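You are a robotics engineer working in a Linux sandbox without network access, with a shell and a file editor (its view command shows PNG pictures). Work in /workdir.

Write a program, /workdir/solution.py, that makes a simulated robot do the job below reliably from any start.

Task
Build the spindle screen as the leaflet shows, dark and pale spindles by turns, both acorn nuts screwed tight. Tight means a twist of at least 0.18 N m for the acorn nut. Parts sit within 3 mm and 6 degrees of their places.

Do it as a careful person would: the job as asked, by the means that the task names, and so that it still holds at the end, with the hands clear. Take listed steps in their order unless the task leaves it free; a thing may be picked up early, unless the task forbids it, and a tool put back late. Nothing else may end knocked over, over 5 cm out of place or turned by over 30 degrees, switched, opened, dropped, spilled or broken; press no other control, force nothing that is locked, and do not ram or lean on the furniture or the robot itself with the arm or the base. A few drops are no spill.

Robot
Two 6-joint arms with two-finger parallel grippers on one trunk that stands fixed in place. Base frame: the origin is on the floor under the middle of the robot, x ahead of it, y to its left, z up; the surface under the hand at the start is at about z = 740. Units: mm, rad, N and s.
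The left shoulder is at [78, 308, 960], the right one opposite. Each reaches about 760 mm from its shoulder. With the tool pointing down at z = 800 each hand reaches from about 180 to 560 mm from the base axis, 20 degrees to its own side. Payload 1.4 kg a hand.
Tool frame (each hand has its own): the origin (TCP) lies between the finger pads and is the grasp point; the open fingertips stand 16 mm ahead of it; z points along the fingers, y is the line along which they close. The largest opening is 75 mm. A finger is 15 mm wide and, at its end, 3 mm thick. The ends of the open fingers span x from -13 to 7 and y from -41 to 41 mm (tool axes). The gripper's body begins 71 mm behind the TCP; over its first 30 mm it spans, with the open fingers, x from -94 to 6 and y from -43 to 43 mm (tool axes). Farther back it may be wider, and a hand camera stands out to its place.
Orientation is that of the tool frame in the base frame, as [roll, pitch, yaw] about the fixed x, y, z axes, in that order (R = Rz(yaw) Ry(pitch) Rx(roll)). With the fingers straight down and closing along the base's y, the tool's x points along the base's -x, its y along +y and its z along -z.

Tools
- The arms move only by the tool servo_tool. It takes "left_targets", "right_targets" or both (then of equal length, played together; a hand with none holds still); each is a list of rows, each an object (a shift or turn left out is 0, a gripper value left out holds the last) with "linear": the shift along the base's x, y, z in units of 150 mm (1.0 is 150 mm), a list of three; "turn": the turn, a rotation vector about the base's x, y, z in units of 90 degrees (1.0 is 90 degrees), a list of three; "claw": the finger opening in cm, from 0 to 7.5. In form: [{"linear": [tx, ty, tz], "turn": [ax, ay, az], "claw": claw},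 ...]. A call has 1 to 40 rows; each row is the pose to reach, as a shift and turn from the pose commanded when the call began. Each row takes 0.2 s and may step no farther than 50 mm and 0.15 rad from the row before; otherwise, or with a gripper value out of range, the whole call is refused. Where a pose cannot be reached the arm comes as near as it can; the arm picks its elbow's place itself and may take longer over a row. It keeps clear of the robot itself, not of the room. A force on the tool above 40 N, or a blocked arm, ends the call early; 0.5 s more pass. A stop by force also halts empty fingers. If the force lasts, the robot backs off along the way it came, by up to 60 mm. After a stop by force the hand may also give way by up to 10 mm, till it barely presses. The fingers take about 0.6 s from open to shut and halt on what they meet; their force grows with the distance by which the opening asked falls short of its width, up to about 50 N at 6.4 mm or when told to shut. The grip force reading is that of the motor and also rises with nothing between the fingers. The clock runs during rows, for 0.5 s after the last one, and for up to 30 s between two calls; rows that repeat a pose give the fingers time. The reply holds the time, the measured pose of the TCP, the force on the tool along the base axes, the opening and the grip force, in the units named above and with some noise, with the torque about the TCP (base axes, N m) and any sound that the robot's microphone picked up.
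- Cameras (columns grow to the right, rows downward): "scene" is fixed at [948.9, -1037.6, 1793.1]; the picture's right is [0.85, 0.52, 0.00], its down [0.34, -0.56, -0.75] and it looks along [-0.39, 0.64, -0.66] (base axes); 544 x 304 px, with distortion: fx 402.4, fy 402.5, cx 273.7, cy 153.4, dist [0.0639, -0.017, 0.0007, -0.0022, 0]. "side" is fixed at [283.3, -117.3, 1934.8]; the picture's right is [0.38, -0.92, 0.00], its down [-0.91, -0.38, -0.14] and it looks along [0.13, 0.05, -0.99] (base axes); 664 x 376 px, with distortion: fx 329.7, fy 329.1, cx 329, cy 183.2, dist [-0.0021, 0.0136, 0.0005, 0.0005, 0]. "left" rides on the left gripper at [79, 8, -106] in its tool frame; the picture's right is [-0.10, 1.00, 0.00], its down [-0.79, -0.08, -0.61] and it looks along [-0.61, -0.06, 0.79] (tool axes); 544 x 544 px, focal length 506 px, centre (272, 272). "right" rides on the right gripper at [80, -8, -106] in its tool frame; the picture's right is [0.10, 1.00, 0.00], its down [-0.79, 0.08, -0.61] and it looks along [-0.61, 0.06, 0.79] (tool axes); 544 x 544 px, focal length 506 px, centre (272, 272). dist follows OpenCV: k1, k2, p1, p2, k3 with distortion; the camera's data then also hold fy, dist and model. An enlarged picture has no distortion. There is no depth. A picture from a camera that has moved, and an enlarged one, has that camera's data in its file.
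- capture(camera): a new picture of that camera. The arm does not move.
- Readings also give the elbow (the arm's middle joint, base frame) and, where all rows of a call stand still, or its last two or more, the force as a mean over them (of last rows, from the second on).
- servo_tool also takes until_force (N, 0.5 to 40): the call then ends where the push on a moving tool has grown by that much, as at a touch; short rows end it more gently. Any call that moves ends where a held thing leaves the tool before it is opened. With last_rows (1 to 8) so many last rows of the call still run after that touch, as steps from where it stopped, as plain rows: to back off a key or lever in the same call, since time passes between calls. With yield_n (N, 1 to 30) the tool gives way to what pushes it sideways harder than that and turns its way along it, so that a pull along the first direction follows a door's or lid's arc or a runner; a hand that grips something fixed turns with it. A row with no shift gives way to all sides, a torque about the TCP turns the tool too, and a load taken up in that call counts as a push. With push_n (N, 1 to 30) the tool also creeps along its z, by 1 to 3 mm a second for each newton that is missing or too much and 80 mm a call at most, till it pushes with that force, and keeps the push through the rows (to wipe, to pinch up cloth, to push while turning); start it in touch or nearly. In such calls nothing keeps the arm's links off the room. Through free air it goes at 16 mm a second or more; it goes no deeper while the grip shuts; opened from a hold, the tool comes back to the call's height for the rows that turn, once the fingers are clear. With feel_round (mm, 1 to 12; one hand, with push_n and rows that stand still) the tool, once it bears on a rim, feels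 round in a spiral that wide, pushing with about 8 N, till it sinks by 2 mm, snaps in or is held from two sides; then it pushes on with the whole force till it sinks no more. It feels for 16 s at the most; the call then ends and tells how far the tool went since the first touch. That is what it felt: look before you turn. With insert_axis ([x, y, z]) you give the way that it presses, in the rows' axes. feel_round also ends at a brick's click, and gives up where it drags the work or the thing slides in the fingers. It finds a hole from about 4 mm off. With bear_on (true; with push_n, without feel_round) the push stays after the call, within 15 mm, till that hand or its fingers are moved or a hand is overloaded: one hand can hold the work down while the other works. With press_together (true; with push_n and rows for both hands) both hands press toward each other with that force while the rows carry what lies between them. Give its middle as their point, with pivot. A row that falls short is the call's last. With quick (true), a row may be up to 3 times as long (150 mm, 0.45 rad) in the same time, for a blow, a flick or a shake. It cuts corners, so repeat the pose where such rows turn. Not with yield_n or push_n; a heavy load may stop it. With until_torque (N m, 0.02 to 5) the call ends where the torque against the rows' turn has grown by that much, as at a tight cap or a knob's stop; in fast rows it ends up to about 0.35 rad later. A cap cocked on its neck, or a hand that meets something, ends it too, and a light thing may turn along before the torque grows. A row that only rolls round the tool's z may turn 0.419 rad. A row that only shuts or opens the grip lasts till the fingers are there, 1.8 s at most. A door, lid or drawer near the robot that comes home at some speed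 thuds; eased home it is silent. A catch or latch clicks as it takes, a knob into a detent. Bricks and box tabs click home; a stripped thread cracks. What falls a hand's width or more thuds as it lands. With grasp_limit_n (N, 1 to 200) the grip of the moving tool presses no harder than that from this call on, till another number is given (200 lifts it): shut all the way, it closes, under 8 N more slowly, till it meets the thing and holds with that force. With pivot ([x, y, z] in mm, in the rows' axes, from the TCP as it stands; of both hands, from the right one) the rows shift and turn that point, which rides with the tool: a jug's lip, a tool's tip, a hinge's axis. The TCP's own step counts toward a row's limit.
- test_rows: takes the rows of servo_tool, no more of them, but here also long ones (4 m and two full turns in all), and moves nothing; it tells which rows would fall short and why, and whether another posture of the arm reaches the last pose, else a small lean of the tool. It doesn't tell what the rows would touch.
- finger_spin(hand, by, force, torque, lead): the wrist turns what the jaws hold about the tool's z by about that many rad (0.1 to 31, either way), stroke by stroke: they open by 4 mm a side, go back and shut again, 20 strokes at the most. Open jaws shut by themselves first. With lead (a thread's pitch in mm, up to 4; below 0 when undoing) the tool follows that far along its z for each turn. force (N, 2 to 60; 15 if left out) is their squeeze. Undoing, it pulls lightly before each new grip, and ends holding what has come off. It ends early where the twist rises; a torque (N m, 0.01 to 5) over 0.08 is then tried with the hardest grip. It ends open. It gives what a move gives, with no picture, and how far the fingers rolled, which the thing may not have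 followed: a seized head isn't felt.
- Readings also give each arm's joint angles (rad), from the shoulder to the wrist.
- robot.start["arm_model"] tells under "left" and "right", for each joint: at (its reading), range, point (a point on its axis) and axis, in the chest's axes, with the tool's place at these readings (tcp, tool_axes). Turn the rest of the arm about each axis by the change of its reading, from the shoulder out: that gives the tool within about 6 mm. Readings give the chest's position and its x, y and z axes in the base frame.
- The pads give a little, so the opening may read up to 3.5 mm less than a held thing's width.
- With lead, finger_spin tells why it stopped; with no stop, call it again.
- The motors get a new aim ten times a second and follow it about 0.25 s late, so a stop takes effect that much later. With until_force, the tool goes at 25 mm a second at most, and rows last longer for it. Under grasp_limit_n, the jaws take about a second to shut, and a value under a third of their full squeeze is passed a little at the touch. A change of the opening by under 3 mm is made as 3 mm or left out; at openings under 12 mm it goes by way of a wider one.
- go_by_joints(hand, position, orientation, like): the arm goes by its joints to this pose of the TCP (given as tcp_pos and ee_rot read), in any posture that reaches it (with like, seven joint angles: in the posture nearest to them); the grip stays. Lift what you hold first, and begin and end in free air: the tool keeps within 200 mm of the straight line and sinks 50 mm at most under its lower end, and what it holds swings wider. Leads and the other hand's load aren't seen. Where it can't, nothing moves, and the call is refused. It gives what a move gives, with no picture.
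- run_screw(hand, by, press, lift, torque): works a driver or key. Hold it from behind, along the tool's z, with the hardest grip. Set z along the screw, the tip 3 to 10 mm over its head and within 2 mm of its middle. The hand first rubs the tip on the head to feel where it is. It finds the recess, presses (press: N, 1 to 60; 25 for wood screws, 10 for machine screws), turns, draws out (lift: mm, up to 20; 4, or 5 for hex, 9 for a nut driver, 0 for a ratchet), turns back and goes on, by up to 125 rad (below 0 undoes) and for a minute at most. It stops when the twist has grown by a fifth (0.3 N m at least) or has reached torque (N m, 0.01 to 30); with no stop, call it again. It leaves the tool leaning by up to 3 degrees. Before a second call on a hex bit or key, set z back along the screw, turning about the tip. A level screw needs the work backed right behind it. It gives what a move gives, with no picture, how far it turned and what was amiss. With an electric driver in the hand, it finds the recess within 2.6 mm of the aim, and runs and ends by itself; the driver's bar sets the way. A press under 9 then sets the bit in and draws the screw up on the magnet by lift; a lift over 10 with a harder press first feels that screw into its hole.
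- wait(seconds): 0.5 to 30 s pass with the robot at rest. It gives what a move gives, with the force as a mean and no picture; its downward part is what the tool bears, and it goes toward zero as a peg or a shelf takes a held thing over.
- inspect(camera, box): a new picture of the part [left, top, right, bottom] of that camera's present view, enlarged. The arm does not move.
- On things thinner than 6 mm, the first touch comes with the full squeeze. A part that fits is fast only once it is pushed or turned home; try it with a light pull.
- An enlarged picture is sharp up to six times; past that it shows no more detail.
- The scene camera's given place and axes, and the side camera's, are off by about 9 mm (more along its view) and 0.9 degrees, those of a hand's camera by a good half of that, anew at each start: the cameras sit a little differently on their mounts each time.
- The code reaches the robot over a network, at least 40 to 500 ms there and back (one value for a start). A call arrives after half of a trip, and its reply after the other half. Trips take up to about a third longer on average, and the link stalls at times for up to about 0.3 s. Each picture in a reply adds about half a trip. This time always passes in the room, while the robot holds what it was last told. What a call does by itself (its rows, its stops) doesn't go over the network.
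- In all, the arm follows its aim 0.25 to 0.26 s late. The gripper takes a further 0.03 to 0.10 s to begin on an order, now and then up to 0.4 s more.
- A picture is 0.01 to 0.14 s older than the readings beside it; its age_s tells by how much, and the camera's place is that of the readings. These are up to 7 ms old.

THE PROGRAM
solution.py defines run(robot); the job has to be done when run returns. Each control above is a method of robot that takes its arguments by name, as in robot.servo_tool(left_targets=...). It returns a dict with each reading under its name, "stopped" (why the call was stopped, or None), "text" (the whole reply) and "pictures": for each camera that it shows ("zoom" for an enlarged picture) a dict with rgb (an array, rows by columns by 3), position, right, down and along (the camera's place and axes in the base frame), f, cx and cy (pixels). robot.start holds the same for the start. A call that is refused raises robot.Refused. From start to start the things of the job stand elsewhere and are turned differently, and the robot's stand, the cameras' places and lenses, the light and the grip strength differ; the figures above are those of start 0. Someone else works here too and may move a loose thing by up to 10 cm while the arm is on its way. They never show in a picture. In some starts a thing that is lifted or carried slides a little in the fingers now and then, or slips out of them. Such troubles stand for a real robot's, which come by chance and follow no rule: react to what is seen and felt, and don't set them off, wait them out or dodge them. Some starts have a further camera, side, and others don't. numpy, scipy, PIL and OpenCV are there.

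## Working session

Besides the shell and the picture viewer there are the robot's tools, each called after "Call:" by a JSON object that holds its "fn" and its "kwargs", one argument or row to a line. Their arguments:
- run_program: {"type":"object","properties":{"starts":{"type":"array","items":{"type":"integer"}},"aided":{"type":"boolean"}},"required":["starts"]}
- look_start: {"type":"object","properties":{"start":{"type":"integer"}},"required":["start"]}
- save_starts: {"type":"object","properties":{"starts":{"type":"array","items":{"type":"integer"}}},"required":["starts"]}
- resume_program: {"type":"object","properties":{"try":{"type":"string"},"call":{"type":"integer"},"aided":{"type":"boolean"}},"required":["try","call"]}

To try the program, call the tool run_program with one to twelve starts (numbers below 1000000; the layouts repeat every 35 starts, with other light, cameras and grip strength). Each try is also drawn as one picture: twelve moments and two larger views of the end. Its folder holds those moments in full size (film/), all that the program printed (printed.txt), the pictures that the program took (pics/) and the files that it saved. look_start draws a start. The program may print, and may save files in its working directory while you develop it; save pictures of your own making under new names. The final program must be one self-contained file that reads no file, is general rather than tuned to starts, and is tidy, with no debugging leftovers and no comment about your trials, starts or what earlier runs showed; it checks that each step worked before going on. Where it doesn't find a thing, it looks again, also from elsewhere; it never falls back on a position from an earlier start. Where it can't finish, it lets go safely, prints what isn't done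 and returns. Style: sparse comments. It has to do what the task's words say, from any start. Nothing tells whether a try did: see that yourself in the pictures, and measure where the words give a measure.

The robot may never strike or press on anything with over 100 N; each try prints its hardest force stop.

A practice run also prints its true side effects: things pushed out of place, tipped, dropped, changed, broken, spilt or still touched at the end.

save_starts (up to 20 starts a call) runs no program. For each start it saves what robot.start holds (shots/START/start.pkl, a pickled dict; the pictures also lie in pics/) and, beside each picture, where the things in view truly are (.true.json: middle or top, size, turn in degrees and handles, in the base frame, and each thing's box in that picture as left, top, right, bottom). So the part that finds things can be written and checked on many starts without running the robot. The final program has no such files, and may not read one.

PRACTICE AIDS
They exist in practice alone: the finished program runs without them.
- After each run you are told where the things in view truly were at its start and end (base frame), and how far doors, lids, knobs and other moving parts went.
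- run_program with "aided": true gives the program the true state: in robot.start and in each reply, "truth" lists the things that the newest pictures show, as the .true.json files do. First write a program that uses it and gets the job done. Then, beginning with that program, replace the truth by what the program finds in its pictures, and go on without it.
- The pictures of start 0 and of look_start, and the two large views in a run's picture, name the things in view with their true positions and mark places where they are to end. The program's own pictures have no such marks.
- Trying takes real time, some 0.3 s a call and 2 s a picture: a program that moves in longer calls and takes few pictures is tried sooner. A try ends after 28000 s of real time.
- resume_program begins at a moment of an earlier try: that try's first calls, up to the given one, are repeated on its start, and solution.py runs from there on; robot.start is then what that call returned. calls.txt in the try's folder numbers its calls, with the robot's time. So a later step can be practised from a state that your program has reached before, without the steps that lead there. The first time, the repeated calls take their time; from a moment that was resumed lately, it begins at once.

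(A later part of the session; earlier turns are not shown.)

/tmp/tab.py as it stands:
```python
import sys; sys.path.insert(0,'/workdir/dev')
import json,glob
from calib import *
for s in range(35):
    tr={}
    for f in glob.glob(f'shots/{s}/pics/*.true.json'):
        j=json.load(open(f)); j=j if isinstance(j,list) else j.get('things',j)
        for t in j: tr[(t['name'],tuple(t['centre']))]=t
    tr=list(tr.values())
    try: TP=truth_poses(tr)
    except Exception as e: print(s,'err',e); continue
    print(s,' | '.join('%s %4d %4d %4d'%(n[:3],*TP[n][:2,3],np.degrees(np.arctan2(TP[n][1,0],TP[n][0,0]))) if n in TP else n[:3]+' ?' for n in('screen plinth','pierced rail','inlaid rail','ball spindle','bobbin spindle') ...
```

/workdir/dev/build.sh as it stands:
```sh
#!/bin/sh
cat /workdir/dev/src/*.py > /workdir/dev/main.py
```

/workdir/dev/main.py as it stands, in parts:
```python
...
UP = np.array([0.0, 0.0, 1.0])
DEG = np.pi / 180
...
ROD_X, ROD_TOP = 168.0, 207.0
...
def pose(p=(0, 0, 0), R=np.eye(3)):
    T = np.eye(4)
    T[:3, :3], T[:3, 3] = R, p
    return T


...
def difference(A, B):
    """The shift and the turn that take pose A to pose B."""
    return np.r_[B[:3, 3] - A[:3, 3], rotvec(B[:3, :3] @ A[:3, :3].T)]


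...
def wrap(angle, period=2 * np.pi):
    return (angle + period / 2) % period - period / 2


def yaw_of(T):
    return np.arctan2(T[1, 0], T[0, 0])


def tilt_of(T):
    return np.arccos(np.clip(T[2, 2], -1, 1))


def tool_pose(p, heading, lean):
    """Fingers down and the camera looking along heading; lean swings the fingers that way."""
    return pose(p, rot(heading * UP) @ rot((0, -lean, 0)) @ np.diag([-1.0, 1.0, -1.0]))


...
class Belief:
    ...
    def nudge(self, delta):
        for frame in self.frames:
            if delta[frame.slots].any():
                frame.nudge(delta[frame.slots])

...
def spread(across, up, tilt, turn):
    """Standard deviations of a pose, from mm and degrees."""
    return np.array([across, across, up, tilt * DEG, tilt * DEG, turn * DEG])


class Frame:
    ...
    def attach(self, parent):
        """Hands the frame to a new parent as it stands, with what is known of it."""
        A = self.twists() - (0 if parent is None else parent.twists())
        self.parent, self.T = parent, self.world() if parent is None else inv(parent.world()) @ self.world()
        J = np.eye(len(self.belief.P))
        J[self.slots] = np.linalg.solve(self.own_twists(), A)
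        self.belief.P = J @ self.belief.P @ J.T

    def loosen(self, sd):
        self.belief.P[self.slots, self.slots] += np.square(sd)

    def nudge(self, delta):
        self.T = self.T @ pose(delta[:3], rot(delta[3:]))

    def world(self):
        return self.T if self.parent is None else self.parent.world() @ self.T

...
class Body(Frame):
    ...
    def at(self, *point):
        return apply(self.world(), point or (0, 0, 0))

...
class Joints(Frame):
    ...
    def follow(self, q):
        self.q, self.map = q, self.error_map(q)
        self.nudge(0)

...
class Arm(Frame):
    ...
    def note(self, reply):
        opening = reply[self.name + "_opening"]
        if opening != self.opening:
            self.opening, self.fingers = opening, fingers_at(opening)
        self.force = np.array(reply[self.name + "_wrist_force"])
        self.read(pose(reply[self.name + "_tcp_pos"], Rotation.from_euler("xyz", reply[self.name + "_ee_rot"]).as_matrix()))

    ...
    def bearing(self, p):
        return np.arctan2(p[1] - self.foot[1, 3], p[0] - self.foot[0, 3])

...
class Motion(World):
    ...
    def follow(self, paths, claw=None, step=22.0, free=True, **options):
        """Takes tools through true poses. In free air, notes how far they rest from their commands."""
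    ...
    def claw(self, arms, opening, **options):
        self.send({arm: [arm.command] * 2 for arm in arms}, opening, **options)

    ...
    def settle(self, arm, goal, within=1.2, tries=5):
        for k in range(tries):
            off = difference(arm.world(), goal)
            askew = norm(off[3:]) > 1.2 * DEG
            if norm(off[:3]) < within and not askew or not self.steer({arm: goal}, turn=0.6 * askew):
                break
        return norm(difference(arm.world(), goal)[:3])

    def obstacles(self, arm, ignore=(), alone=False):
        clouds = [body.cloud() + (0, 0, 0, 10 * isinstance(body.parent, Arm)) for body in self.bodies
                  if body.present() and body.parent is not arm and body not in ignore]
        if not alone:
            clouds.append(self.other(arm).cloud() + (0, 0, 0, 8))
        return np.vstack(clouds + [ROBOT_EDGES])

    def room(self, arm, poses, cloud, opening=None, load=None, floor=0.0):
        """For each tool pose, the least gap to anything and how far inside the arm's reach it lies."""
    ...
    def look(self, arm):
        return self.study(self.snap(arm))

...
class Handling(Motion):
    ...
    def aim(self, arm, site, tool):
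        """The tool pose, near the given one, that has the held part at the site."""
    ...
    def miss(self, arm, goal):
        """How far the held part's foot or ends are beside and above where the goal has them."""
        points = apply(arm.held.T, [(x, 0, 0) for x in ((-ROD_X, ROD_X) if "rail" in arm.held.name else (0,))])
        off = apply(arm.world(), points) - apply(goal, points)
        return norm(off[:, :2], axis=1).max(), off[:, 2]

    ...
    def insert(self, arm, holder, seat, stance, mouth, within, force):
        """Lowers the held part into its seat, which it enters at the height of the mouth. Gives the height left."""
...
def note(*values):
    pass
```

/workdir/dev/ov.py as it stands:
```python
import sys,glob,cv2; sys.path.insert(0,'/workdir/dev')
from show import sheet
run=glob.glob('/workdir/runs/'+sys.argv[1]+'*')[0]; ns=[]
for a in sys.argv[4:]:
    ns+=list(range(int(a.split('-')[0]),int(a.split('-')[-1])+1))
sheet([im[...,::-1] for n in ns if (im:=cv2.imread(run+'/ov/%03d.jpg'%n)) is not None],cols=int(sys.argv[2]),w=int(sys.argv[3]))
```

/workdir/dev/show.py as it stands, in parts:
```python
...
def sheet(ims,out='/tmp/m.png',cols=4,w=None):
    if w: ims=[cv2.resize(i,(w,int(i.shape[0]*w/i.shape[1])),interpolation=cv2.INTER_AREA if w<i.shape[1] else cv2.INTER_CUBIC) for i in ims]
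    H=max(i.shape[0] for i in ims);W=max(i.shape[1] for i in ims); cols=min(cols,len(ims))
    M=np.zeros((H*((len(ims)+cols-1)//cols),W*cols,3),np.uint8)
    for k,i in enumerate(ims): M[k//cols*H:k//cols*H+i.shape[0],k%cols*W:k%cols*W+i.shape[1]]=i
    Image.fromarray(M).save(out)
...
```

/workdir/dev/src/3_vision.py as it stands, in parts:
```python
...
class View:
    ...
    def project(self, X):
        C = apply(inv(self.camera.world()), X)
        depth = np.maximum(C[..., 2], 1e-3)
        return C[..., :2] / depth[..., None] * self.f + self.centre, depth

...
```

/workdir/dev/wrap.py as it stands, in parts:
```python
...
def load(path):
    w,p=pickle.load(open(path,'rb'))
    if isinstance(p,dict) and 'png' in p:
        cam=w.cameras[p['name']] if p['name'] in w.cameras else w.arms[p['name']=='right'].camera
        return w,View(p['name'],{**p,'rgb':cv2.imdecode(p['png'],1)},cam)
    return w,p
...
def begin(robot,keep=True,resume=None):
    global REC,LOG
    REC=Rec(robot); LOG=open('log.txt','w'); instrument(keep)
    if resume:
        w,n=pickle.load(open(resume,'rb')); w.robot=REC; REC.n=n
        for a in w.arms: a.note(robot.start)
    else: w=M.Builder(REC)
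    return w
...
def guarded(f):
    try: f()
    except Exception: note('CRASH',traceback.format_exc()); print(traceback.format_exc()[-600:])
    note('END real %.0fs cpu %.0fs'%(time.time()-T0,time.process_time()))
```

```bash
cd /workdir; for s in 6 41 17; do echo == $s; grep -E "CHECK|MISSED|PLAN|seated|stands|lies|bad \['" runs/017_start$s/log.txt | cut -c1-130 | grep -vE "PLAN [0-9]" | awk '{printf "%s | ", $0} END{print ""}' | cut -c1-3200; done; python /tmp/tab.py 2>/dev/null | head -40
```

```text
== 6
[21 66s]   pic 10 right study 1.1s jump 1.6 0.1 n 5 bad ['inlaid rail'] | [24 80s] CHECKPOINT survey 24 | [30 90s]   pic 12 left study 0.5s jump 1.9 0.1 n 6 bad ['nut'] | [45 110s]   pic 15 left study 0.5s jump 1.0 0.1 n 9 bad ['pale spindle'] | [57 121s] seated -1.41 | [61 125s] stands True [-0.1  0.   0. ] 0.60 | [87 171s] seated -1.21 | [91 176s] stands True [-0.2  0.2 -0.1] 0.14 | [116 213s] seated -1.24 | [120 217s] stands True [ 0.2  0.  -0.1] 0.26 | [144 258s] seated -1.81 | [148 262s] stands True [-0.2 -0.1  0.1] 0.39 | [177 314s] seated -0.60 | [181 319s] stands True [-0.1 -0.3  0.1] 0.16 | [206 359s] seated -1.75 | [210 363s] stands True [-0.   0.1  0.1] 0.12 | [234 403s] seated -1.16 | [238 407s] stands True [ 0.  -0.2  0.1] 0.26 | [238 407s] CHECKPOINT row1 238 | [238 407s] PLAN pierced rail 8.72 left [[-0.5  0.  -0.9] | [258 456s]   pic 58 left study 1.0s jump 0.6 0.4 n 8 bad ['plinth'] | [286 494s] seated -1.67 | [291 498s] lies True [ 0.1  0.1 -0.1] [-0.   0.1  0. ] | [291 498s] CHECKPOINT rail1 291 | [318 548s] seated -1.35 | [322 552s] stands True [ 0.1  0.2 -0.1] 0.17 | [347 588s] seated -1.91 | [351 593s] stands True [-0.1 -0.4  0.1] 0.73 | [376 630s] seated -1.58 | [380 636s] stands True [ 0.   0.1 -0.1] 0.23 | [405 672s] seated -2.00 | [409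 676s] stands True [-0.1 -0.4  0.1] 0.59 | [439 728s] seated -1.12 | [443 731s] stands True [ 0.  -0.5 -0. ] 0.64 | [466 769s] seated -1.66 | [470 773s] stands True [-0.4  0.1 -0. ] 0.30 | [485 801s]   pic 103 left study 0.6s jump 0.8 0.1 n 9 bad ['plinth', 'pierced rail', 'dark spindle', 'pale spindle', 'pale spindle | [488 803s]   pic 104 left study 0.7s jump 0.3 0.0 n 10 bad ['plinth', 'pierced rail', 'dark spindle', 'dark spindle', 'pale spindl | [494 810s] seated -1.56 | [498 814s]   pic 105 left study 1.2s jump 1.1 0.1 n 11 bad ['plinth', 'pierced rail', 'dark spindle', 'dark spindle', 'dark spindl | [498 814s] stands True [ 0.4 -0.   0. ] 0.39 | [498 814s] CHECKPOINT row2 498 | [498 814s] PLAN inlaid rail 9.46 right [[ 0.6 -0.  -0.8] | [551 899s] seated 18.86 | [556 905s]   pic 120 right study 0.9s jump 0.3 0.3 n 4 bad ['plinth', 'inlaid rail'] | [556 905s] lies False [0. 0. 0.] [0. 0. 0.] | [556 905s] CHECKPOINT rail2 556 | [556 905s] PLAN nut 8.31 left | [572 932s]   pic 125 right study 1.3s jump 0.5 0.2 n 6 bad ['plinth', 'inlaid rail', 'dark rack', 'pale spindle'] | [578 943s] CHECKPOINT nut 578 | 
== 41
[25 82s] CHECKPOINT survey 25 | [51 120s] seated -1.71 | [55 124s] stands True [-0.  -0.2  0.1] 0.67 | [80 171s] seated -1.34 | [84 176s] stands True [-0.2  0.2 -0.1] 0.22 | [108 217s] seated -1.75 | [112 221s] stands True [-0.   0.1  0. ] 0.30 | [137 266s] seated -1.42 | [141 270s] stands True [-0.   0.  -0.1] 0.18 | [167 324s] seated -0.50 | [171 329s] stands True [ 0.1 -0.1  0.1] 0.44 | [196 370s] seated -1.62 | [200 375s] stands True [ 0.1 -0.3  0.2] 0.47 | [224 417s] seated -0.78 | [228 422s] stands True [ 0.  -0.2  0.1] 0.37 | [228 422s] CHECKPOINT row1 228 | [228 422s] PLAN pierced rail 8.73 left [[-0.5  0.  -0.9] | [276 511s] seated -1.90 | [281 516s]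 lies True [-0.1  0.2  0.3] [-0.1 -0.1 -0. ] | [281 516s] CHECKPOINT rail1 281 | [308 567s] seated -0.61 | [312 571s] stands True [-0.5 -0.3 -0.1] 0.32 | [335 608s] seated -0.10 | [339 613s] stands True [ 0.  -0.2  0.1] 0.74 | [369 657s] seated -1.27 | [373 663s] stands True [-0.2 -0.2 -0.1] 0.39 | [399 702s] seated -0.32 | [403 707s] stands True [-0.2 -0.4 -0. ] 0.53 | [439 771s] seated -1.43 | [443 776s] stands True [ 0.  -0.5 -0. ] 0.55 | [467 816s] seated -1.17 | [471 820s] stands True [ 0.4 -0.2  0.1] 0.84 | [495 860s] seated -1.04 | [499 864s] stands True [ 0.3  0.1 -0. ] 0.49 | [499 864s] CHECKPOINT row2 499 | [499 864s] PLAN inlaid rail 9.46 right [[ 0.6 -0.  -0.8] | [542 944s] seated 12.40 | [547 950s] lies True [ 0.  -0.7  0.3] [ 0.2  0.1 -0. ] | [547 950s] CHECKPOINT rail2 547 | [547 950s] PLAN nut 8.35 left | [570 990s] CHECKPOINT nut 570 | [577 1024s]   pic 127 left study 0.7s jump 0.7 0.3 n 12 bad ['inlaid rail', 'pale spindle'] | 
== 17
[24 79s] CHECKPOINT survey 24 | [47 115s] seated -1.01 | [51 120s] stands True [ 0.1 -0.2  0.1] 0.20 | [80 163s] seated -1.45 | [84 168s] stands True [-0.2  0.1 -0. ] 0.12 | [109 214s] seated -0.92 | [113 218s] stands True [-0.1  0.1 -0. ] 0.33 | [151 273s] seated -0.61 | [155 277s] stands True [ 0.  -0.1  0.1] 0.72 | [188 329s] seated -1.01 | [192 333s] stands True [ 0.4  0.1 -0. ] 0.27 | [216 371s] seated -1.62 | [220 375s] stands True [ 0.1 -0.   0.1] 0.53 | [254 444s] seated -1.09 | [258 449s] stands True [-0.  -0.   0.1] 0.33 | [258 449s] CHECKPOINT row1 258 | [258 449s] PLAN pierced rail 8.55 left [[-0.5  0.  -0.9] | [261 456s]   pic 59 left study 0.9s jump 1.1 0.2 n 4 bad ['plinth'] | [310 527s] seated -1.25 | [315 532s] lies True [-0.1  0.2  0. ] [-0.1  0.  -0. ] | [315 532s] CHECKPOINT rail1 315 | [350 585s] seated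 -1.13 | [354 590s] stands True [ 0.5 -0.2  0. ] 0.75 | [379 632s] seated -1.27 | [383 637s] stands True [-0.  -0.1 -0. ] 0.59 | [413 682s] seated -1.68 | [417 686s] stands True [ 0.2 -0.1  0.2] 1.02 | [444 728s] seated -1.46 | [448 733s] stands True [-0.1 -0.2  0.1] 0.87 | [474 783s] seated -0.94 | [478 788s] stands True [ 0.  -0.3 -0.1] 0.64 | [501 825s] seated -1.32 | [505 829s] stands True [-0.  -0.2  0.1] 0.71 | [528 865s] seated -1.02 | [532 869s]   pic 116 left study 0.6s jump 0.6 0.1 n 6 bad ['plinth', 'pierced rail'] | [532 869s] stands True [-0.2 -0.1  0.1] 0.73 | [532 869s] CHECKPOINT row2 532 | [532 869s] PLAN inlaid rail 9.25 left [[-0.6  0.  -0.8] | [568 927s] seated -1.83 | [573 932s] lies True [-0.1 -0.3  0.4] [ 0. -0. -0.] | [573 932s] CHECKPOINT rail2 573 | [573 932s] PLAN nut 3.33 left | [579 952s]   pic 126 left study 0.4s jump 0.0 0.0 n 1 bad ['nut'] | 
0 scr  563 -117  -86 | pie  446  -91  -83 | inl  342  -97  -92 | bal  568  252  -97 | bob  450 -449  -89
1 scr  601  -79   92 | pie  398   74  -88 | inl  336  -10  -87 | bal  551  254 -106 | bob  435 -330  -83
2 scr  566   10  -96 | pie  437  -11  -91 | inl  347   50  -89 | bal  543  351  -70 | bob  490 -388 -112
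3 scr  488   99  -95 | pie  343  102  -87 | inl  265  122  -96 | bal  475  471  -72 | bob  460 -293  -50
4 scr  444   98  -91 | pie  355  165  -89 | inl  294  149  -89 | bal  499  420  -84 | bob  350 -234  -64
5 scr  583   -4  -97 | pie  439   40  -88 | inl  342   58  -89 | bal  548  375  -75 | bob  541 -378  -74
6 scr  425    3   85 | pie  301 -116  -88 | inl  223   93  -87 | bal  361  358  -64 | bob  450 -356 -102
7 scr  534   81 -101 | pie  375   80  -89 | inl  288   84  -92 | bal  571  436  -83 | bob  441 -284  -68
8 scr  600  -35   77 | pie  430  -79   87 | inl  342  -70  -96 | bal  545  330 -106 | bob  532 -413 -122
9 scr  505    3  -99 | pie  346  -85  -86 | inl  274    8  -91 | bal  492  376  -84 | bob  521 -370 -110
10 scr  550  -94  -84 | pie  413  -73  -91 | inl  303 -103 -102 | bal  449  258  -83 | bob  545 -487 -122
11 scr  509  -23  -92 | pie  279  -60  -78 | inl  180  -16   92 | bal  406  333 -106 | bob  498 -368 -102
12 scr  470  -32  -86 | pie  346  -68  -89 | inl  288  -70  -88 | bal  384  335  -66 | bob  467 -412  -89
13 scr  539  -57  -96 | pie  407  -12  -89 | inl  282  -44  -85 | bal  564  335  -98 | bob  521 -428  -83
14 scr  508  -48  -97 | pie  386   15  -89 | inl  293  -93  -76 | bal  516  284 -121 | bob  534 -375  -50
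15 scr  605   77  178 | pie  229   80  -91 | inl  286   71  -88 | bal  541  266  -93 | bob  551 -257 -102
16 scr  543    7 -172 | pie  209  161   89 | inl  222 -281 -101 | bal  398  252  -99 | bob  510 -334  -68
17 scr  447  110   96 | pie  282   33  -86 | inl  213   88   89 | bal  447  486 -112 | bob  429 -278  -60
18 scr  587  -20  -84 | pie  428  -22   98 | inl  321   -1   98 | bal  556  337 -118 | bob  558 -363  -68
19 scr  471    9   99 | pie  313   78   92 | inl  199    3   97 | bal  477  346 -114 | bob  507 -378 -127
20 scr  550  -55  -94 | pie  409 -104  -88 | inl  313   23  -92 | bal  444  274  -75 | bob  499 -421 -108
21 scr  546  -17  -97 | pie  421   17  -85 | inl  289   54  -88 | bal  414  372  -69 | bob  557 -368 -106
22 scr  588 -119 -105 | pie  438  -80  -91 | inl  376  -99   91 | bal  597  247  -77 | bob  486 -477  -98
23 scr  587   57  -76 | pie  425  106  -89 | inl  351   75   91 | bal  551  435  -70 | bob  434 -298  -83
24 scr  537  196  -91 | pie  345   79  -95 | inl  254   47  -81 | bal  393  436  -92 | bob  417 -247  -85
25 scr  497  -68  -83 | pie  395  -50  -89 | inl  341 -136  -91 | bal  532  270  -90 | bob  559 -438  -83
26 scr  418   65  -82 | pie  270  119  -92 | inl  185   19  -88 | bal  442  401  -80 | bob  359 -307  -76
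27 scr  581  129   89 | pie  451   39  -80 | inl  322   98  -98 | bal  374  452  -82 | bob  529 -277  -70
28 scr  509 -104  -94 | pie  405 -117  -91 | inl  328  -75  -92 | bal  533  253 -101 | bob  540 -447  -83
29 scr  594  -29  -80 | pie  433 -101  -89 | inl  358 -108   97 | bal  486  335  -93 | bob  548 -361  -83
30 scr  558  -91   98 | pie  409 -144  -92 | inl  294 -294  -92 | bal  488  251  -97 | bob  529 -425  -92
31 scr  567   64  -82 | pie  421   44  -92 | inl  351   64  -87 | bal  470  396 -102 | bob  512 -277  -87
32 scr  462  -84  -94 | pie  352 -115  -92 | inl  245 -158  -92 | bal  450  260  -86 | bob  475 -428  -86
33 scr  627   -6  -89 | pie  465   35  -77 | inl  354   56  -86 | bal  528  346  -58 | bob  459 -287  -97
34 scr  585  -79  -84 | pie  430 -134  -97 | inl  351  -61  -91 | bal  468  268  -87 | bob  486 -441  -88
```

```bash
cd /workdir; sed -n '/PLAN inlaid/,/CHECKPOINT rail2/p' runs/017_start41/log.txt | cut -c1-150 | tail -42; python dev/ov.py runs/017_start6 4 400 117-120 125-128
```

```text
 [-0.   0.  21. ]]
[506 891s]   pic 108 right study 0.1s jump 1.0 0.2 n 3 bad []
[506 891s] seen True 0.65 [-0.4  0.1 -0. ] [-0.  -0.   0.1]
[508 893s]   pic 109 right study 0.1s jump 0.6 0.1 n 3 bad []
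[508 893s] seen True 0.64 [-0.6  0.2 -0. ] [-0.  -0.   0.1]
[509 895s] settled 0.96 [-0.5 -0.8  0.4] [ 0.1  0.2 -0.2]
[510 896s] opening 33.50 [-1.2 -2.9  1.4]
[511 896s]   pic 110 right study 0.4s jump 0.3 0.1 n 3 bad []
[511 896s] in hand [13.5  0.2 14.4] [24.6 58.9 -4.1]
[514 900s] lifted [-0.5  0.9 23.8] [ 0.2 -0.1 -0.2] [-0.3  0.1 -4.1] 33.50
[517 908s]   pic 111 right study 0.1s jump 0.0 0.0 n 1 bad []
[520 915s]   pic 112 left study 0.7s jump 0.7 0.2 n 16 bad []
[520 915s] helper [ 6.1 -4.8  5.8] [ 1.5 -1.9 -2.6] doubt 1.73
[522 920s]   pic 113 left study 0.8s jump 0.4 0.2 n 12 bad []
[522 920s] helper [ 1.8 -1.9 -0.7] [-1.4  1.6  4.5] doubt 1.67
[522 920s] in hand [ 1.8 -1.9 -0.7] [-1.4  1.6  4.5] doubt 1.86
[523 922s]    down 54.00 5.94 [56.4 49.5] [6.8 3.8 0.4]
[524 923s]    down 48.00 2.62 [51.8 47.6] [4.  3.3 0.7]
[525 924s]    down 43.00 0.82 [43.2 40.9] [ 1.2  0.3 -0.7]
[526 924s]   pic 114 right study 0.4s jump 0.2 0.1 n 1 bad []
[527 926s]    down 38.00 8.00 [35.9 42.6] [ 1.7 -0.6 -2.1]
[528 927s]    down 54.00 6.57 [52.6 59.2] [-0.1 -1.3 -2.6]
[529 927s]   pic 115 right study 0.4s jump 0.0 0.0 n 1 bad []
[531 931s]   pic 116 left study 0.8s jump 0.4 0.1 n 18 bad []
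[531 931s] helper [-2.4  1.6 -1.2] [-5.7  0.   4.7] doubt 1.84
[531 931s] in hand [-2.4  1.6 -1.2] [-5.7  0.   4.7] doubt 1.64
[532 934s]    down 54.00 5.11 [52.9 51.7] [5.7 2.9 0.5]
[533 935s]    down 48.00 1.96 [51.  51.4] [-0.1  0.6  0.7]
[534 936s]    down 43.00 0.42 [43.7 44.1] [ 0.2 -0.3  0.5]
[535 936s]   pic 117 right study 0.4s jump 0.5 0.1 n 2 bad []
[536 938s]    down 38.00 0.43 [38.7 38.3] [-0.5 -0.9 -0.3]
[537 939s]    push 0.84 [34.8 34.4] [ 0.  -1.2  0.9]
[538 940s]    push 0.49 [33.3 32.2] [-0.4 -0.8  1.7]
[539 941s]    push 0.92 [29.6 28.6] [-0.4 -0.9  0.7]
[540 942s]    down 17.11 1.76 [18.5 17. ] [-0.4 -0.7  1.5]
[541 943s]    push 1.55 [15.  13.4] [-0.5 -1.3  2.9]
[542 944s]    push 1.50 [12.7 12.1] [ 1.7 -1.3 11.5]
[542 944s] seated 12.40
[543 944s]   pic 118 right study 0.4s jump 0.3 0.2 n 4 bad []
[547 950s]   pic 119 right study 0.5s jump 1.3 0.1 n 4 bad []
[547 950s] lies True [ 0.  -0.7  0.3] [ 0.2  0.1 -0. ]
[547 950s] CHECKPOINT rail2 547Traceback (most recent call last):
  File "/workdir/dev/ov.py", line 3, in <module>
    run=glob.glob('/workdir/runs/'+sys.argv[1]+'*')[0]; ns=[]
        ~~~~~~~~~~~~~~~~~~~~~~~~~~~~~~~~~~~~~~~~~~~^^^
IndexError: list index out of range
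```

View /tmp/m.png

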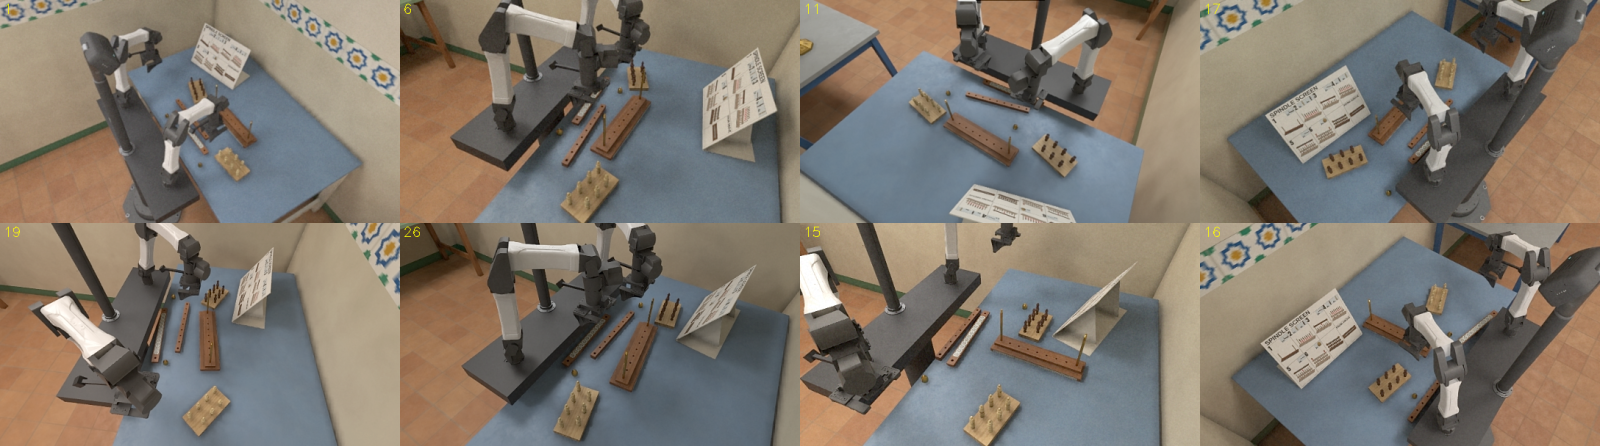

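```bash
cd /workdir; cat dev/ov.py; python dev/ov.py 017_start6 4 400 117-120 125-128
```

```text
import sys,glob,cv2; sys.path.insert(0,'/workdir/dev')
from show import sheet
run=glob.glob('/workdir/runs/'+sys.argv[1]+'*')[0]; ns=[]
for a in sys.argv[4:]:
    ns+=list(range(int(a.split('-')[0]),int(a.split('-')[-1])+1))
sheet([im[...,::-1] for n in ns if (im:=cv2.imread(run+'/ov/%03d.jpg'%n)) is not None],cols=int(sys.argv[2]),w=int(sys.argv[3]))
```

View /tmp/m.png

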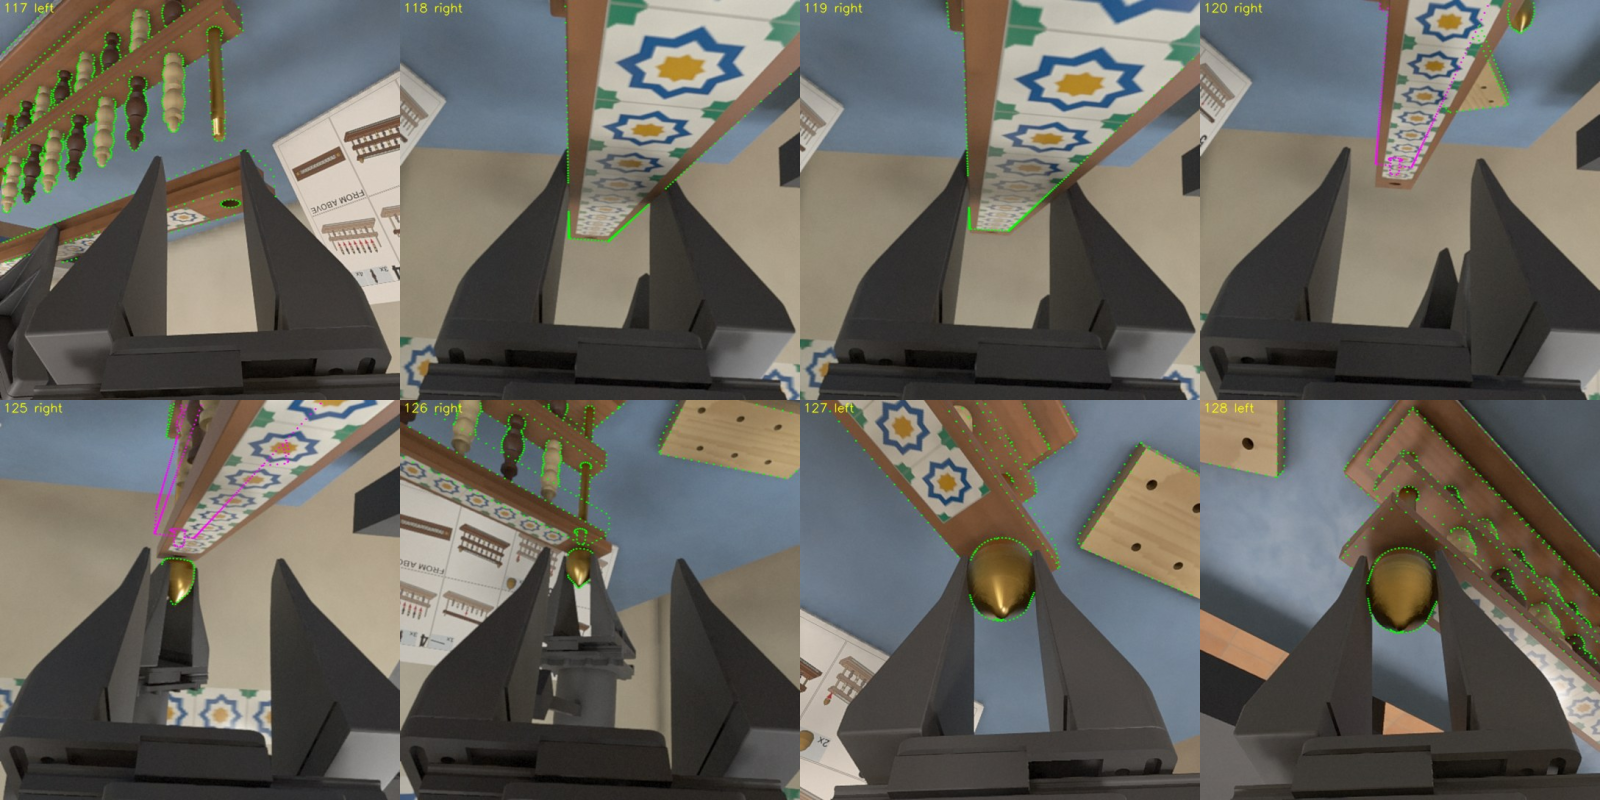

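```bash
cd /workdir
cat > solution.py <<'E'
import sys; sys.path.insert(0,'/workdir/dev')
from wrap import *
import main as M
def run(robot):
    w=begin(robot,resume='/workdir/runs/017_start41/ck_nut.pkl')
    def job():
        arm=w.arms[0]; hl=w.arms[1]; nut=arm.held; x=max((-168,168),key=lambda x:w.plinth.at(x,0,0)[1])
        seat=pose((x,0,ROD_TOP)); goal=w.aim(arm,w.plinth.world()@seat,arm.world())
        idle=arm.force[2]
        for _ in range(14):
            w.nudge(arm,-1.5*UP); note('push',*w.miss(arm,goal),arm.force)
            if arm.force[2]-idle>7: break
        w.look(arm); w.look(hl); note('nut',(inv(w.plinth.world())@nut.world())[:3,3],np.degrees(tilt_of(nut.world())))
        w.nudge(arm,2*UP)
        def rel():
            nut.loosen(spread(0.5,2,1,0)); th=w.look(hl); note('   nut',th.get(nut),(inv(w.plinth.world())@nut.world())[:3,3].round(2).tolist(),np.degrees(tilt_of(nut.world())))
        w.claw([arm],40); arm.held=None; nut.attach(w.plinth); rel()
        def G(h,lean=0): return tool_pose(np.r_[w.plinth.at(x,0,0)[:2],nut.at()[2]+20],h,lean)
        b=arm.bearing(nut.at())
        for lean in (0,10,20,30):
            hs=b+np.arange(-180,181,10)*DEG
            gap,reach=w.room(arm,[G(h,lean*DEG) for h in hs],w.obstacles(arm,[nut]),40)
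            note('lean',lean,gap.round(0).astype(int).tolist(),reach.round(0).astype(int).tolist())
        lean=15*DEG
        w.follow({arm:[G(yaw_of(arm.world())+np.pi,lean)]})
        h0=b+wrap(yaw_of(arm.world())+np.pi-b); hi,lo=b+60*DEG,b-60*DEG
        for k in range(14):
            w.follow({arm:[G(h,lean) for h in np.linspace(h0,hi,12)[1:]]},step=26)
            w.settle(arm,G(hi,lean))
            w.claw([arm],0,grasp_limit_n=15); note('shut',arm.opening,arm.force,difference(G(hi,lean),arm.world()))
            stop=False
            for a,c in zip(np.linspace(hi,lo,4),np.linspace(hi,lo,4)[1:]):
                r=[]; old=w.call
                def call(*aa,**kk):
                    rr=old(*aa,**kk); r.append(rr); return rr
                w.call=call
                ok=w.follow({arm:[G(h,lean) for h in np.linspace(a,c,7)[1:]]},step=26,free=False,until_torque=0.25); del w.call
                note('turn',k,ok,np.degrees(wrap(yaw_of(arm.world())+np.pi-b)),arm.force,r[-1]['left_moment'],r[-1]['left_gripper_force'],difference(G(c,lean),arm.world()))
                if not ok: stop=True; break
            h0=b+wrap(yaw_of(arm.world())+np.pi-b)
            w.claw([arm],40); rel()
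            if stop: break
    guarded(job)
E
sh dev/build.sh; cat dev/util.py | head -40; tail -5 runs/017_start41/calls.txt | cut -c1-200
```

```text
import os; os.environ['OMP_NUM_THREADS']='1'; os.environ['OPENBLAS_NUM_THREADS']='1'
import sys,pickle,json,glob,time; sys.path.insert(0,'/workdir/dev')
import main as M; from main import *
from show import sheet,lab,plot
cv2.setNumThreads(1)
np.set_printoptions(precision=2,suppress=True,linewidth=170)
def truth(s):
    import calib
    tr={}
    for f in glob.glob(f'/workdir/shots/{s%35}/pics/*.true.json'):
        for t in json.load(open(f))['things']: tr[(t['name'],tuple(t['centre']))]=t
    T=calib.truth_poses(list(tr.values()))
    return {'plinth':T['screen plinth'],'pierced rail':T['pierced rail'],'inlaid rail':T['inlaid rail'],'dark rack':T['ball spindle'],'pale rack':T['bobbin spindle']}
def undist(p):
    if 'dist' not in p: return p
    K=np.array([[p['f'],0,p['cx']-.5],[0,p['fy'],p['cy']-.5],[0,0,1]]); K2=K.copy(); K2[1,1]=p['f']
    return {**p,'rgb':cv2.undistort(p['rgb'],K,np.array(p['dist']),None,K2)}
def overlay(w,view,there=None,z=1,text='',bodies=None,screened=True):
    im=cv2.resize((255*(view.rgb/255.)**0.75).astype(np.uint8),None,fx=z,fy=z,interpolation=cv2.INTER_CUBIC)
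    for b,(X,n) in w.outlines(view,bodies or w.bodies,screened).items():
        col=(0,255,0) if there is None or there.get(b) else (255,0,255)
        for p in view.project(apply(b.world(),X))[0]: cv2.circle(im,(int((p[0]*z-.5)*16),int((p[1]*z-.5)*16)),10,col,-1,cv2.LINE_AA,4)
    cv2.putText(im,str(text),(4,16),0,0.55,(255,255,0),1,cv2.LINE_AA); return im
def classes(c):
    im=np.zeros(Grid.SHAPE+(3,),np.uint8)
    for k,col in(('table',(40,60,160)),('red',(220,40,40)),('yellow',(230,220,40)),('bright',(255,255,255))): im[c[k]]=col
    return np.ascontiguousarray(im[::-1,::-1])
573 993.1 s servo_tool
574 994.1 s servo_tool
575 994.3 s capture
576 1023.7 s finger_spin
577 1023.9 s capture
```

Call:
{"fn": "resume_program", "kwargs": {
  "try": "017_start41",
  "call": 570
}}

```text
start 41: the program ran to its end; ended at 1226 s after 121 calls; force stops 0; side effects: none; picture: runs/018_start41/film.png
truly, at the start (base frame, mm): screen plinth middle [425.0, 3.0, 843.0], turned 85.0 degrees; bobbin spindle middle [439.0, -278.0, 789.0], turned -102.0 degrees; ball spindle middle [326.0, 369.0, 789.0], turned -65.0 degrees; bobbin spindle middle [429.0, -327.0, 789.0], turned -102.0 degrees; ball spindle middle [304.0, 415.0, 789.0], turned -65.0 degrees; ball spindle middle [347.0, 324.0, 789.0], turned -65.0 degrees; bobbin spindle middle [418.0, -375.0, 789.0], turned -102.0 degrees; ball spindle middle [368.0, 279.0, 789.0], turned -65.0 degrees; bobbin spindle middle [408.0, -424.0, 789.0], turned -102.0 degrees; ball spindle middle [365.0, 415.0, 789.0], turned -65.0 degrees; ball spindle middle [386.0, 370.0, 789.0], turned -65.0 degrees; bobbin spindle middle [477.0, -363.0, 789.0], turned -102.0 degrees; ball spindle middle [407.0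, 325.0, 789.0], turned -65.0 degrees; bobbin spindle middle [467.0, -411.0, 789.0], turned -102.0 degrees; pierced rail middle [301.0, -116.0, 751.0], turned -88.0 degrees; inlaid rail middle [223.0, 93.0, 751.0], turned -87.0 degrees
truly, at the end (base frame, mm): screen plinth middle [425.0, 4.0, 843.0], turned 85.0 degrees; bobbin spindle middle [425.0, 4.0, 803.0], turned -37.0 degrees; ball spindle middle [433.0, 88.0, 883.0], turned -80.0 degrees; bobbin spindle middle [422.0, -38.0, 883.0], turned -64.0 degrees; ball spindle middle [429.0, 46.0, 803.0], turned -125.0 degrees; ball spindle middle [421.0, -38.0, 803.0], turned -126.0 degrees; bobbin spindle middle [417.0, -80.0, 803.0], turned -95.0 degrees; ball spindle middle [413.0, -122.0, 803.0], turned -156.0 degrees; bobbin spindle middle [429.0, 46.0, 883.0], turned -34.0 degrees; ball spindle middle [437.0, 129.0, 803.0], turned -126.0 degrees; ball spindle middle [418.0, -80.0, 883.0], turned -155.0 degrees; bobbin spindle middle [433.0, 88.0, 803.0], turned -21.0 degrees; ball spindle middle [425.0, 4.0, 883.0], turned -81.0 degrees; bobbin spindle middle [413.0, -121.0, 883.0], turned -50.0 degrees; pierced rail middle [425.0, 4.0, 843.0], turned -95.0 degrees; inlaid rail middle [425.0, 4.0, 923.0], turned -95.0 degrees
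```

```bash
cd /workdir; grep -v "  pic" runs/018_start41/log.txt | cut -c1-330 | head -120
```

```text
[571 991s] push 0.07 [1.1] [ 6.4 -1.8  1.8]
[572 992s] push 0.21 [0.1] [ 6.4 -1.7  2.2]
[573 993s] push 0.27 [-1.3] [ 6.  -1.4  1.6]
[574 994s] push 0.52 [-2.7] [ 6.1 -0.6  1.6]
[575 995s] push 0.53 [-3.8] [ 4.  -0.4  0.9]
[576 996s] push 0.19 [-5.7] [ 4.  -0.4  0. ]
[577 997s] push 0.24 [-5.8] [ 7.  -2.6  4.8]
[578 998s] push 0.47 [-6.2] [ 7.3 -2.2  6. ]
[579 1000s] push 0.35 [-6.8] [ 6.  -1.8  8.7]
[581 1000s] nut [168.1  -0.4 200.4] 0.48
[584 1003s]    nut True [167.65, 0.11, 200.96] 0.41
[584 1003s] lean 0 [9, 10, 8, 3, 0, -2, -3, -6, -9, -10, -10, -8, -8, -8, -7, -4, 0, 4, 9, 10, 10, 9, 10, 9, 10, 10, 10, 10, 11, 12, 11, 10, 10, 10, 9, 9, 9] [-203, -163, -124, -85, -47, -9, 28, 60, 58, 55, 52, 49, 46, 43, 41, 38, 37, 36, 35, 36, 37, 38, 41, 43, 46, 49, 52, 55, 58, 37, 1, -36, -74, -112, -151, -190, -203]
[584 1003s] lean 10 [10, 9, 8, 10, 8, 9, 8, 8, 8, 7, 8, 8, 9, 9, 8, 8, 9, 8, 9, 9, 10, 8, 8, 9, 9, 8, 8, 11, 10, 10, 10, 8, 9, 9, 8, 8, 10] [-203, -167, -131, -96, -60, -24, 12, 42, 47, 53, 59, 65, 71, 74, 74, 74, 74, 74, 74, 74, 74, 74, 74, 74, 70, 65, 59, 53, 47, 21, -15, -51, -87, -123, -158, -194, -203]
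[584 1003s] lean 20 [8, 8, 8, 8, 8, 7, 8, 9, 9, 9, 11, 10, 8, 9, 9, 7, 7, 7, 9, 8, 8, 9, 6, 8, 8, 8, 8, 7, 7, 7, 5, 4, 4, 4, 6, 7, 8] [-203, -171, -140, -107, -74, -41, -6, 19, 34, 49, 64, 79, 91, 97, 101, 105, 108, 110, 110, 110, 108, 105, 101, 97, 91, 79, 64, 48, 33, 3, -33, -67, -101, -134, -166, -198, -203]
[584 1003s] lean 30 [8, 10, 8, 8, 8, 7, 6, 9, 9, 8, 10, 10, 8, 7, 9, 7, 7, 9, 7, 8, 4, 1, 0, -4, -6, -5, -9, -12, -11, -16, -16, -12, -11, -7, -2, 3, 8] [-203, -176, -148, -120, -90, -59, -28, -7, 16, 40, 66, 91, 109, 120, 130, 138, 144, 148, 149, 148, 144, 138, 130, 120, 109, 90, 65, 40, 15, -18, -53, -86, -117, -147, -175, -20
[589 1012s] shut 26.20 [-2.8  1.4 -0.2] [ 1.1 -0.2  1. ] [ 0.1 -0.5  0.4]
[590 1014s] turn 0 True 20.58 [ 1.9 -0.4  0.9] [-0.05, -0.05, 0.06] 15.10 [ 0.9 -0.3  0.4] [ 0.1 -0.2  0.6]
[591 1016s] turn 0 True -19.51 [ 5.2 -2.2  1.8] [-0.06, 0.1, 0.05] 14.80 [ 0.8 -1.3  0.3] [-0.1 -0.5  0.5]
[592 1018s] turn 0 True -59.66 [ 0.5 -2.1 -1. ] [0.0, 0.15, 0.11] 15.50 [ 0.2 -1.   0.3] [-0.3 -0.3  0.4]
[594 1020s]    nut True [167.62, 0.1, 200.67] 0.37
[598 1030s] shut 26.20 [ 2.7 -2.4  0.1] [-0.9  0.1 -2. ] [-0.3  0.5 -0. ]
[599 1032s] turn 1 True 21.99 [ 4.1 -1.   1.3] [-0.03, -0.05, 0.08] 14.40 [-1.9  0.3 -2.5] [0.4 1.  2.1]
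[600 1034s] turn 1 True -18.35 [-3.3  0.9 -0.4] [0.0, 0.0, 0.09] 15.40 [-1.6  2.1 -2.4] [0.7 0.4 1.7]
[601 1036s] turn 1 True -58.33 [ 2.1 -0.9  0.2] [0.03, 0.08, 0.07] 14.90 [-0.   2.9 -2.7] [1.  0.  1.7]
[603 1037s]    nut True [167.62, 0.12, 200.08] 0.52
[605 1045s] shut 25.90 [-1.2  0.5  1.3] [-0.2  0.1  0.3] [0.1 0.3 0.2]
[606 1047s] turn 2 True 21.76 [ 2.4 -1.7  5.6] [0.07, 0.11, 0.09] 13.90 [-0.2  1.  -0.1] [ 0.3 -0.   1.8]
[607 1049s] turn 2 True -18.07 [ 1.7 -1.1  4.9] [-0.13, 0.14, 0.08] 13.80 [-0.5  0.4 -0.4] [ 0.3 -0.1  2. ]
[608 1051s] turn 2 True -58.06 [ 1.4 -1.   2.7] [0.0, 0.04, 0.11] 14.00 [ 0.3  1.4 -0.2] [ 0.5 -0.3  2. ]
[610 1053s]    nut True [167.63, 0.13, 199.57] 0.82
[612 1060s] shut 26.20 [-5.7  1.8  0.1] [-0.3 -0.  -0.8] [0.1 0.3 0.3]
[613 1063s] turn 3 True 22.05 [ 2.4 -2.1  1.4] [0.02, -0.03, 0.08] 15.70 [-0.6  0.8 -0.8] [0.2 0.2 2.1]
[614 1065s] turn 3 True -18.29 [ 3.  -2.1  2.8] [-0.08, 0.06, 0.04] 15.40 [-0.8  0.6 -1. ] [0.4 0.  1.8]
[615 1067s] turn 3 True -58.19 [-6.3  1.2 -0.1] [-0.05, -0.12, 0.09] 15.30 [ 0.1  1.1 -1.3] [0.5 0.  1.8]
[617 1068s]    nut True [167.55, 0.08, 199.23] 0.92
[619 1076s] shut 25.90 [0.8 0.5 1.1] [-0.2  0.6 -0. ] [-0.1 -0.2  0.4]
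[620 1078s] turn 4 True 21.67 [ 3.7 -2.   4.8] [0.05, 0.1, 0.04] 13.70 [-0.3  0.6 -0.1] [0.3 0.4 1.7]
[621 1080s] turn 4 True -18.07 [ 1.  -0.8  2.9] [-0.02, 0.04, 0.09] 13.70 [-0.1  1.  -0.1] [0.3 0.2 2. ]
[622 1082s] turn 4 True -58.13 [-6.3  0.6  0.4] [0.05, -0.12, 0.09] 14.20 [ 0.5  1.6 -0.5] [0.5 0.1 1.9]
[624 1083s]    nut True [167.58, 0.1, 198.85] 1.35
[628 1093s] shut 25.90 [-4.6  1.5  0.5] [ 0.1 -0.1 -0.8] [0.  0.4 0.6]
[629 1095s] turn 5 True 21.90 [ 5.2 -2.1  1.8] [-0.03, -0.02, 0.07] 15.20 [-0.   0.1 -0.1] [0.2 0.5 1.9]
[630 1097s] turn 5 True -18.23 [-3.   0.1 -4.3] [-0.05, 0.02, 0.07] 15.60 [-0.1  0.6 -0.7] [0.1 0.  1.8]
[631 1100s] turn 5 True -58.29 [-4.9  0.3 -0.3] [0.02, 0.01, 0.1] 14.50 [ 0.1  0.8 -0.7] [ 0.3 -0.1  1.7]
[633 1101s]    nut True [167.56, 0.09, 198.4] 1.85
[635 1108s] shut 26.70 [-4.2  1.5 -0.7] [-0.1  0.8  0.4] [-0.1  0.1  0.3]
[636 1110s] turn 6 True 21.87 [ 4.1 -2.8  5.3] [0.04, 0.15, 0.08] 9.00 [-0.4  1.2  0.6] [ 0.2 -0.1  1.9]
[637 1112s] turn 6 True -18.01 [ 3.8 -2.   4.5] [0.0, 0.02, 0.06] 9.10 [-0.4  1.3  0.2] [ 0.2 -0.2  2.1]
[638 1115s] turn 6 True -58.27 [-0.4  1.   1.2] [0.04, 0.05, 0.08] 9.40 [0.2 1.4 0.2] [ 0.3 -0.5  1.9]
[640 1116s]    nut True [167.47, 0.06, 197.94] 2.16
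[642 1124s] shut 25.90 [-0.2  0.   1.2] [0.1 0.6 0.4] [-0.   0.   0.4]
[643 1126s] turn 7 True 21.82 [ 4.3 -1.7  5.4] [-0.09, 0.07, 0.09] 15.80 [-0.2  0.5  0.1] [0.3 0.1 1.9]
[644 1128s] turn 7 True -18.34 [-5.4  2.4  0.2] [-0.09, 0.0, 0.09] 15.10 [-0.1  1.3 -0.3] [ 0.2 -0.1  1.7]
[645 1130s] turn 7 True -58.10 [-6.   1.2 -0.1] [0.0, 0.06, 0.09] 15.40 [ 0.4  1.3 -0.3] [ 0.3 -0.4  2. ]
[647 1131s]    nut True [167.41, 0.03, 197.72] 2.36
[649 1139s] shut 25.90 [0.1 0.6 0.4] [-0.1  0.6 -0.4] [-0.1  0.1  0.2]
[650 1141s] turn 8 True 21.77 [ 5.1 -1.9  4.4] [0.01, 0.09, 0.09] 15.20 [-0.3  1.1 -0.4] [0.2 0.1 1.8]
[651 1143s] turn 8 True -17.95 [-5.3  1.5  0.3] [-0.15, 0.01, 0.09] 15.20 [-0.2  0.9 -0.9] [ 0.2 -0.2  2.1]
[652 1145s] turn 8 True -58.17 [-3.8  0.5 -0.6] [0.01, 0.2, 0.07] 15.20 [-0.2  0.6 -1. ] [ 0.4 -0.4  2. ]
[654 1147s]    nut True [167.38, 0.01, 197.39] 2.39
[656 1154s] shut 26.20 [-3.2  0.8  0.7] [ 0.4  1.3 -0. ] [-0.1  0.1  0.4]
[657 1156s] turn 9 True 21.62 [ 1.9 -2.3  4.3] [-0.07, 0.06, 0.08] 16.00 [ 0.1  0.7 -0.1] [0.3 0.4 1.7]
[658 1158s] turn 9 True -18.35 [-6.4  2.4 -1.6] [-0.1, -0.05, 0.1] 15.10 [-0.3  0.6 -0.4] [ 0.4 -0.   1.7]
[659 1160s] turn 9 True -58.29 [ 0.4 -0.7  3.2] [0.02, 0.1, 0.08] 15.10 [ 0.3  0.8 -0.4] [ 0.5 -0.2  1.8]
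[661 1162s]    nut True [167.36, 0.02, 197.03] 2.32
[663 1170s] shut 25.70 [-6.1  2.6  0.2] [ 0.4 -0.5 -0.6] [ 0.3 -0.   0. ]
[664 1172s] turn 10 True 21.82 [ 3.3 -1.6  1. ] [-0.1, -0.07, 0.13] 14.50 [ 0.6  1.2 -0.5] [0.3 0.1 1.9]
[665 1174s] turn 10 True -18.45 [ 0.8 -0.6  2. ] [-0.04, 0.03, 0.09] 14.50 [ 0.6  0.9 -0.9] [ 0.2 -0.1  1.6]
[666 1176s] turn 10 True -58.18 [-7.   0.8  0.1] [0.07, -0.15, 0.09] 14.80 [ 0.6  0.8 -0.8] [0.3 0.  1.8]
[668 1177s]    nut True [167.42, 0.08, 196.64] 2.12
[671 1186s] shut 26.20 [-0.2  0.4  0.4] [-0.4  0.4 -0.1] [-0.1  0.3  0.4]
[672 1188s] turn 11 True 21.78 [-1.6 -0.1 -3.3] [-0.04, -0.09, 0.09] 15.60 [-0.4  1.4  0. ] [0.2 0.2 1.8]
[673 1190s] turn 11 True -18.23 [-3.5  0.5 -3.5] [-0.08, 0.05, 0.08] 15.20 [-0.1  1.1 -0.2] [ 0.3 -0.1  1.8]
[674 1192s] turn 11 True -58.12 [ 0.  -0.7  0. ] [0.04, 0.19, 0.08] 15.90 [ 0.2  1.1 -0.2] [ 0.5 -0.3  2. ]
[676 1194s]    nut True [167.46, 0.08, 196.74] 2.07
[678 1202s] shut 25.90 [-6.2  2.1 -0.8] [0.6 0.8 0.5] [0.2 0.4 0.1]
[679 1204s] turn 12 True 21.92 [ 0.3 -0.4  1.2] [-0.08, 0.0, 0.08] 15.30 [-0.3  0.5  0.4] [ 0.1 -0.2  1.9]
[680 1206s] turn 12 True -18.07 [-5.5  2.   0.7] [-0.09, 0.01, 0.09] 14.90 [-0.1  0.2  0. ] [ 0.2 -0.2  2. ]
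[681 1208s] turn 12 True -58.29 [-5.4  2.3 -0.2] [-0.04, 0.01, 0.08] 15.20 [ 0.1 -0.1  0.1] [ 0.4 -0.3  1.8]
[683 1209s]    nut True [167.49, 0.07, 196.79] 2.17
[686 1218s] shut 25.40 [-3.6  1.8 -0.3] [0.2 0.9 0.1] [0.1 0.1 0.2]
[687 1220s] turn 13 True 22.04 [ 3.4 -1.8  5.9] [-0.03, 0.07, 0.1] 15.30 [-0.4  0.5 -0.3] [0.3 0.1 2.1]
[688 1222s] turn 13 True -17.79 [0.  0.2 3.6] [-0.07, 0.13, 0.11] 14.50 [-0.5  0.6 -0.6] [ 0.3 -0.2  2.3]
[689 1224s] turn 13 True -57.79 [-5.1  0.7  0. ] [0.03, 0.11, 0.04] 14.40 [ 0.2  0.7 -0.7] [ 0.5 -0.2  2.3]
[691 1226s]    nut True [167.46, 0.06, 196.74] 1.91
[691 1226s] END real 1373s cpu 6s
```

```bash
cd /workdir; python - <<'E'
import sys; sys.path.insert(0,'dev')
from wrap import *
ims=[]
for n in (3,5,8,11,13,14,15,17):
    w,v=load('runs/018_start41/ov/%03d.pkl'%n)
    u=v.project(w.plinth.at(168,0,205)[None])[0][0].astype(int)
    c=(255*(v.rgb[max(u[1]-50,0):u[1]+50,u[0]-50:u[0]+50]/255.)**0.7).astype(np.uint8)[::-1,::-1]
    ims.append(cv2.resize(c,(400,400),interpolation=cv2.INTER_CUBIC))
sheet(ims,cols=4,w=400)
E
```

```text
(no output)
```

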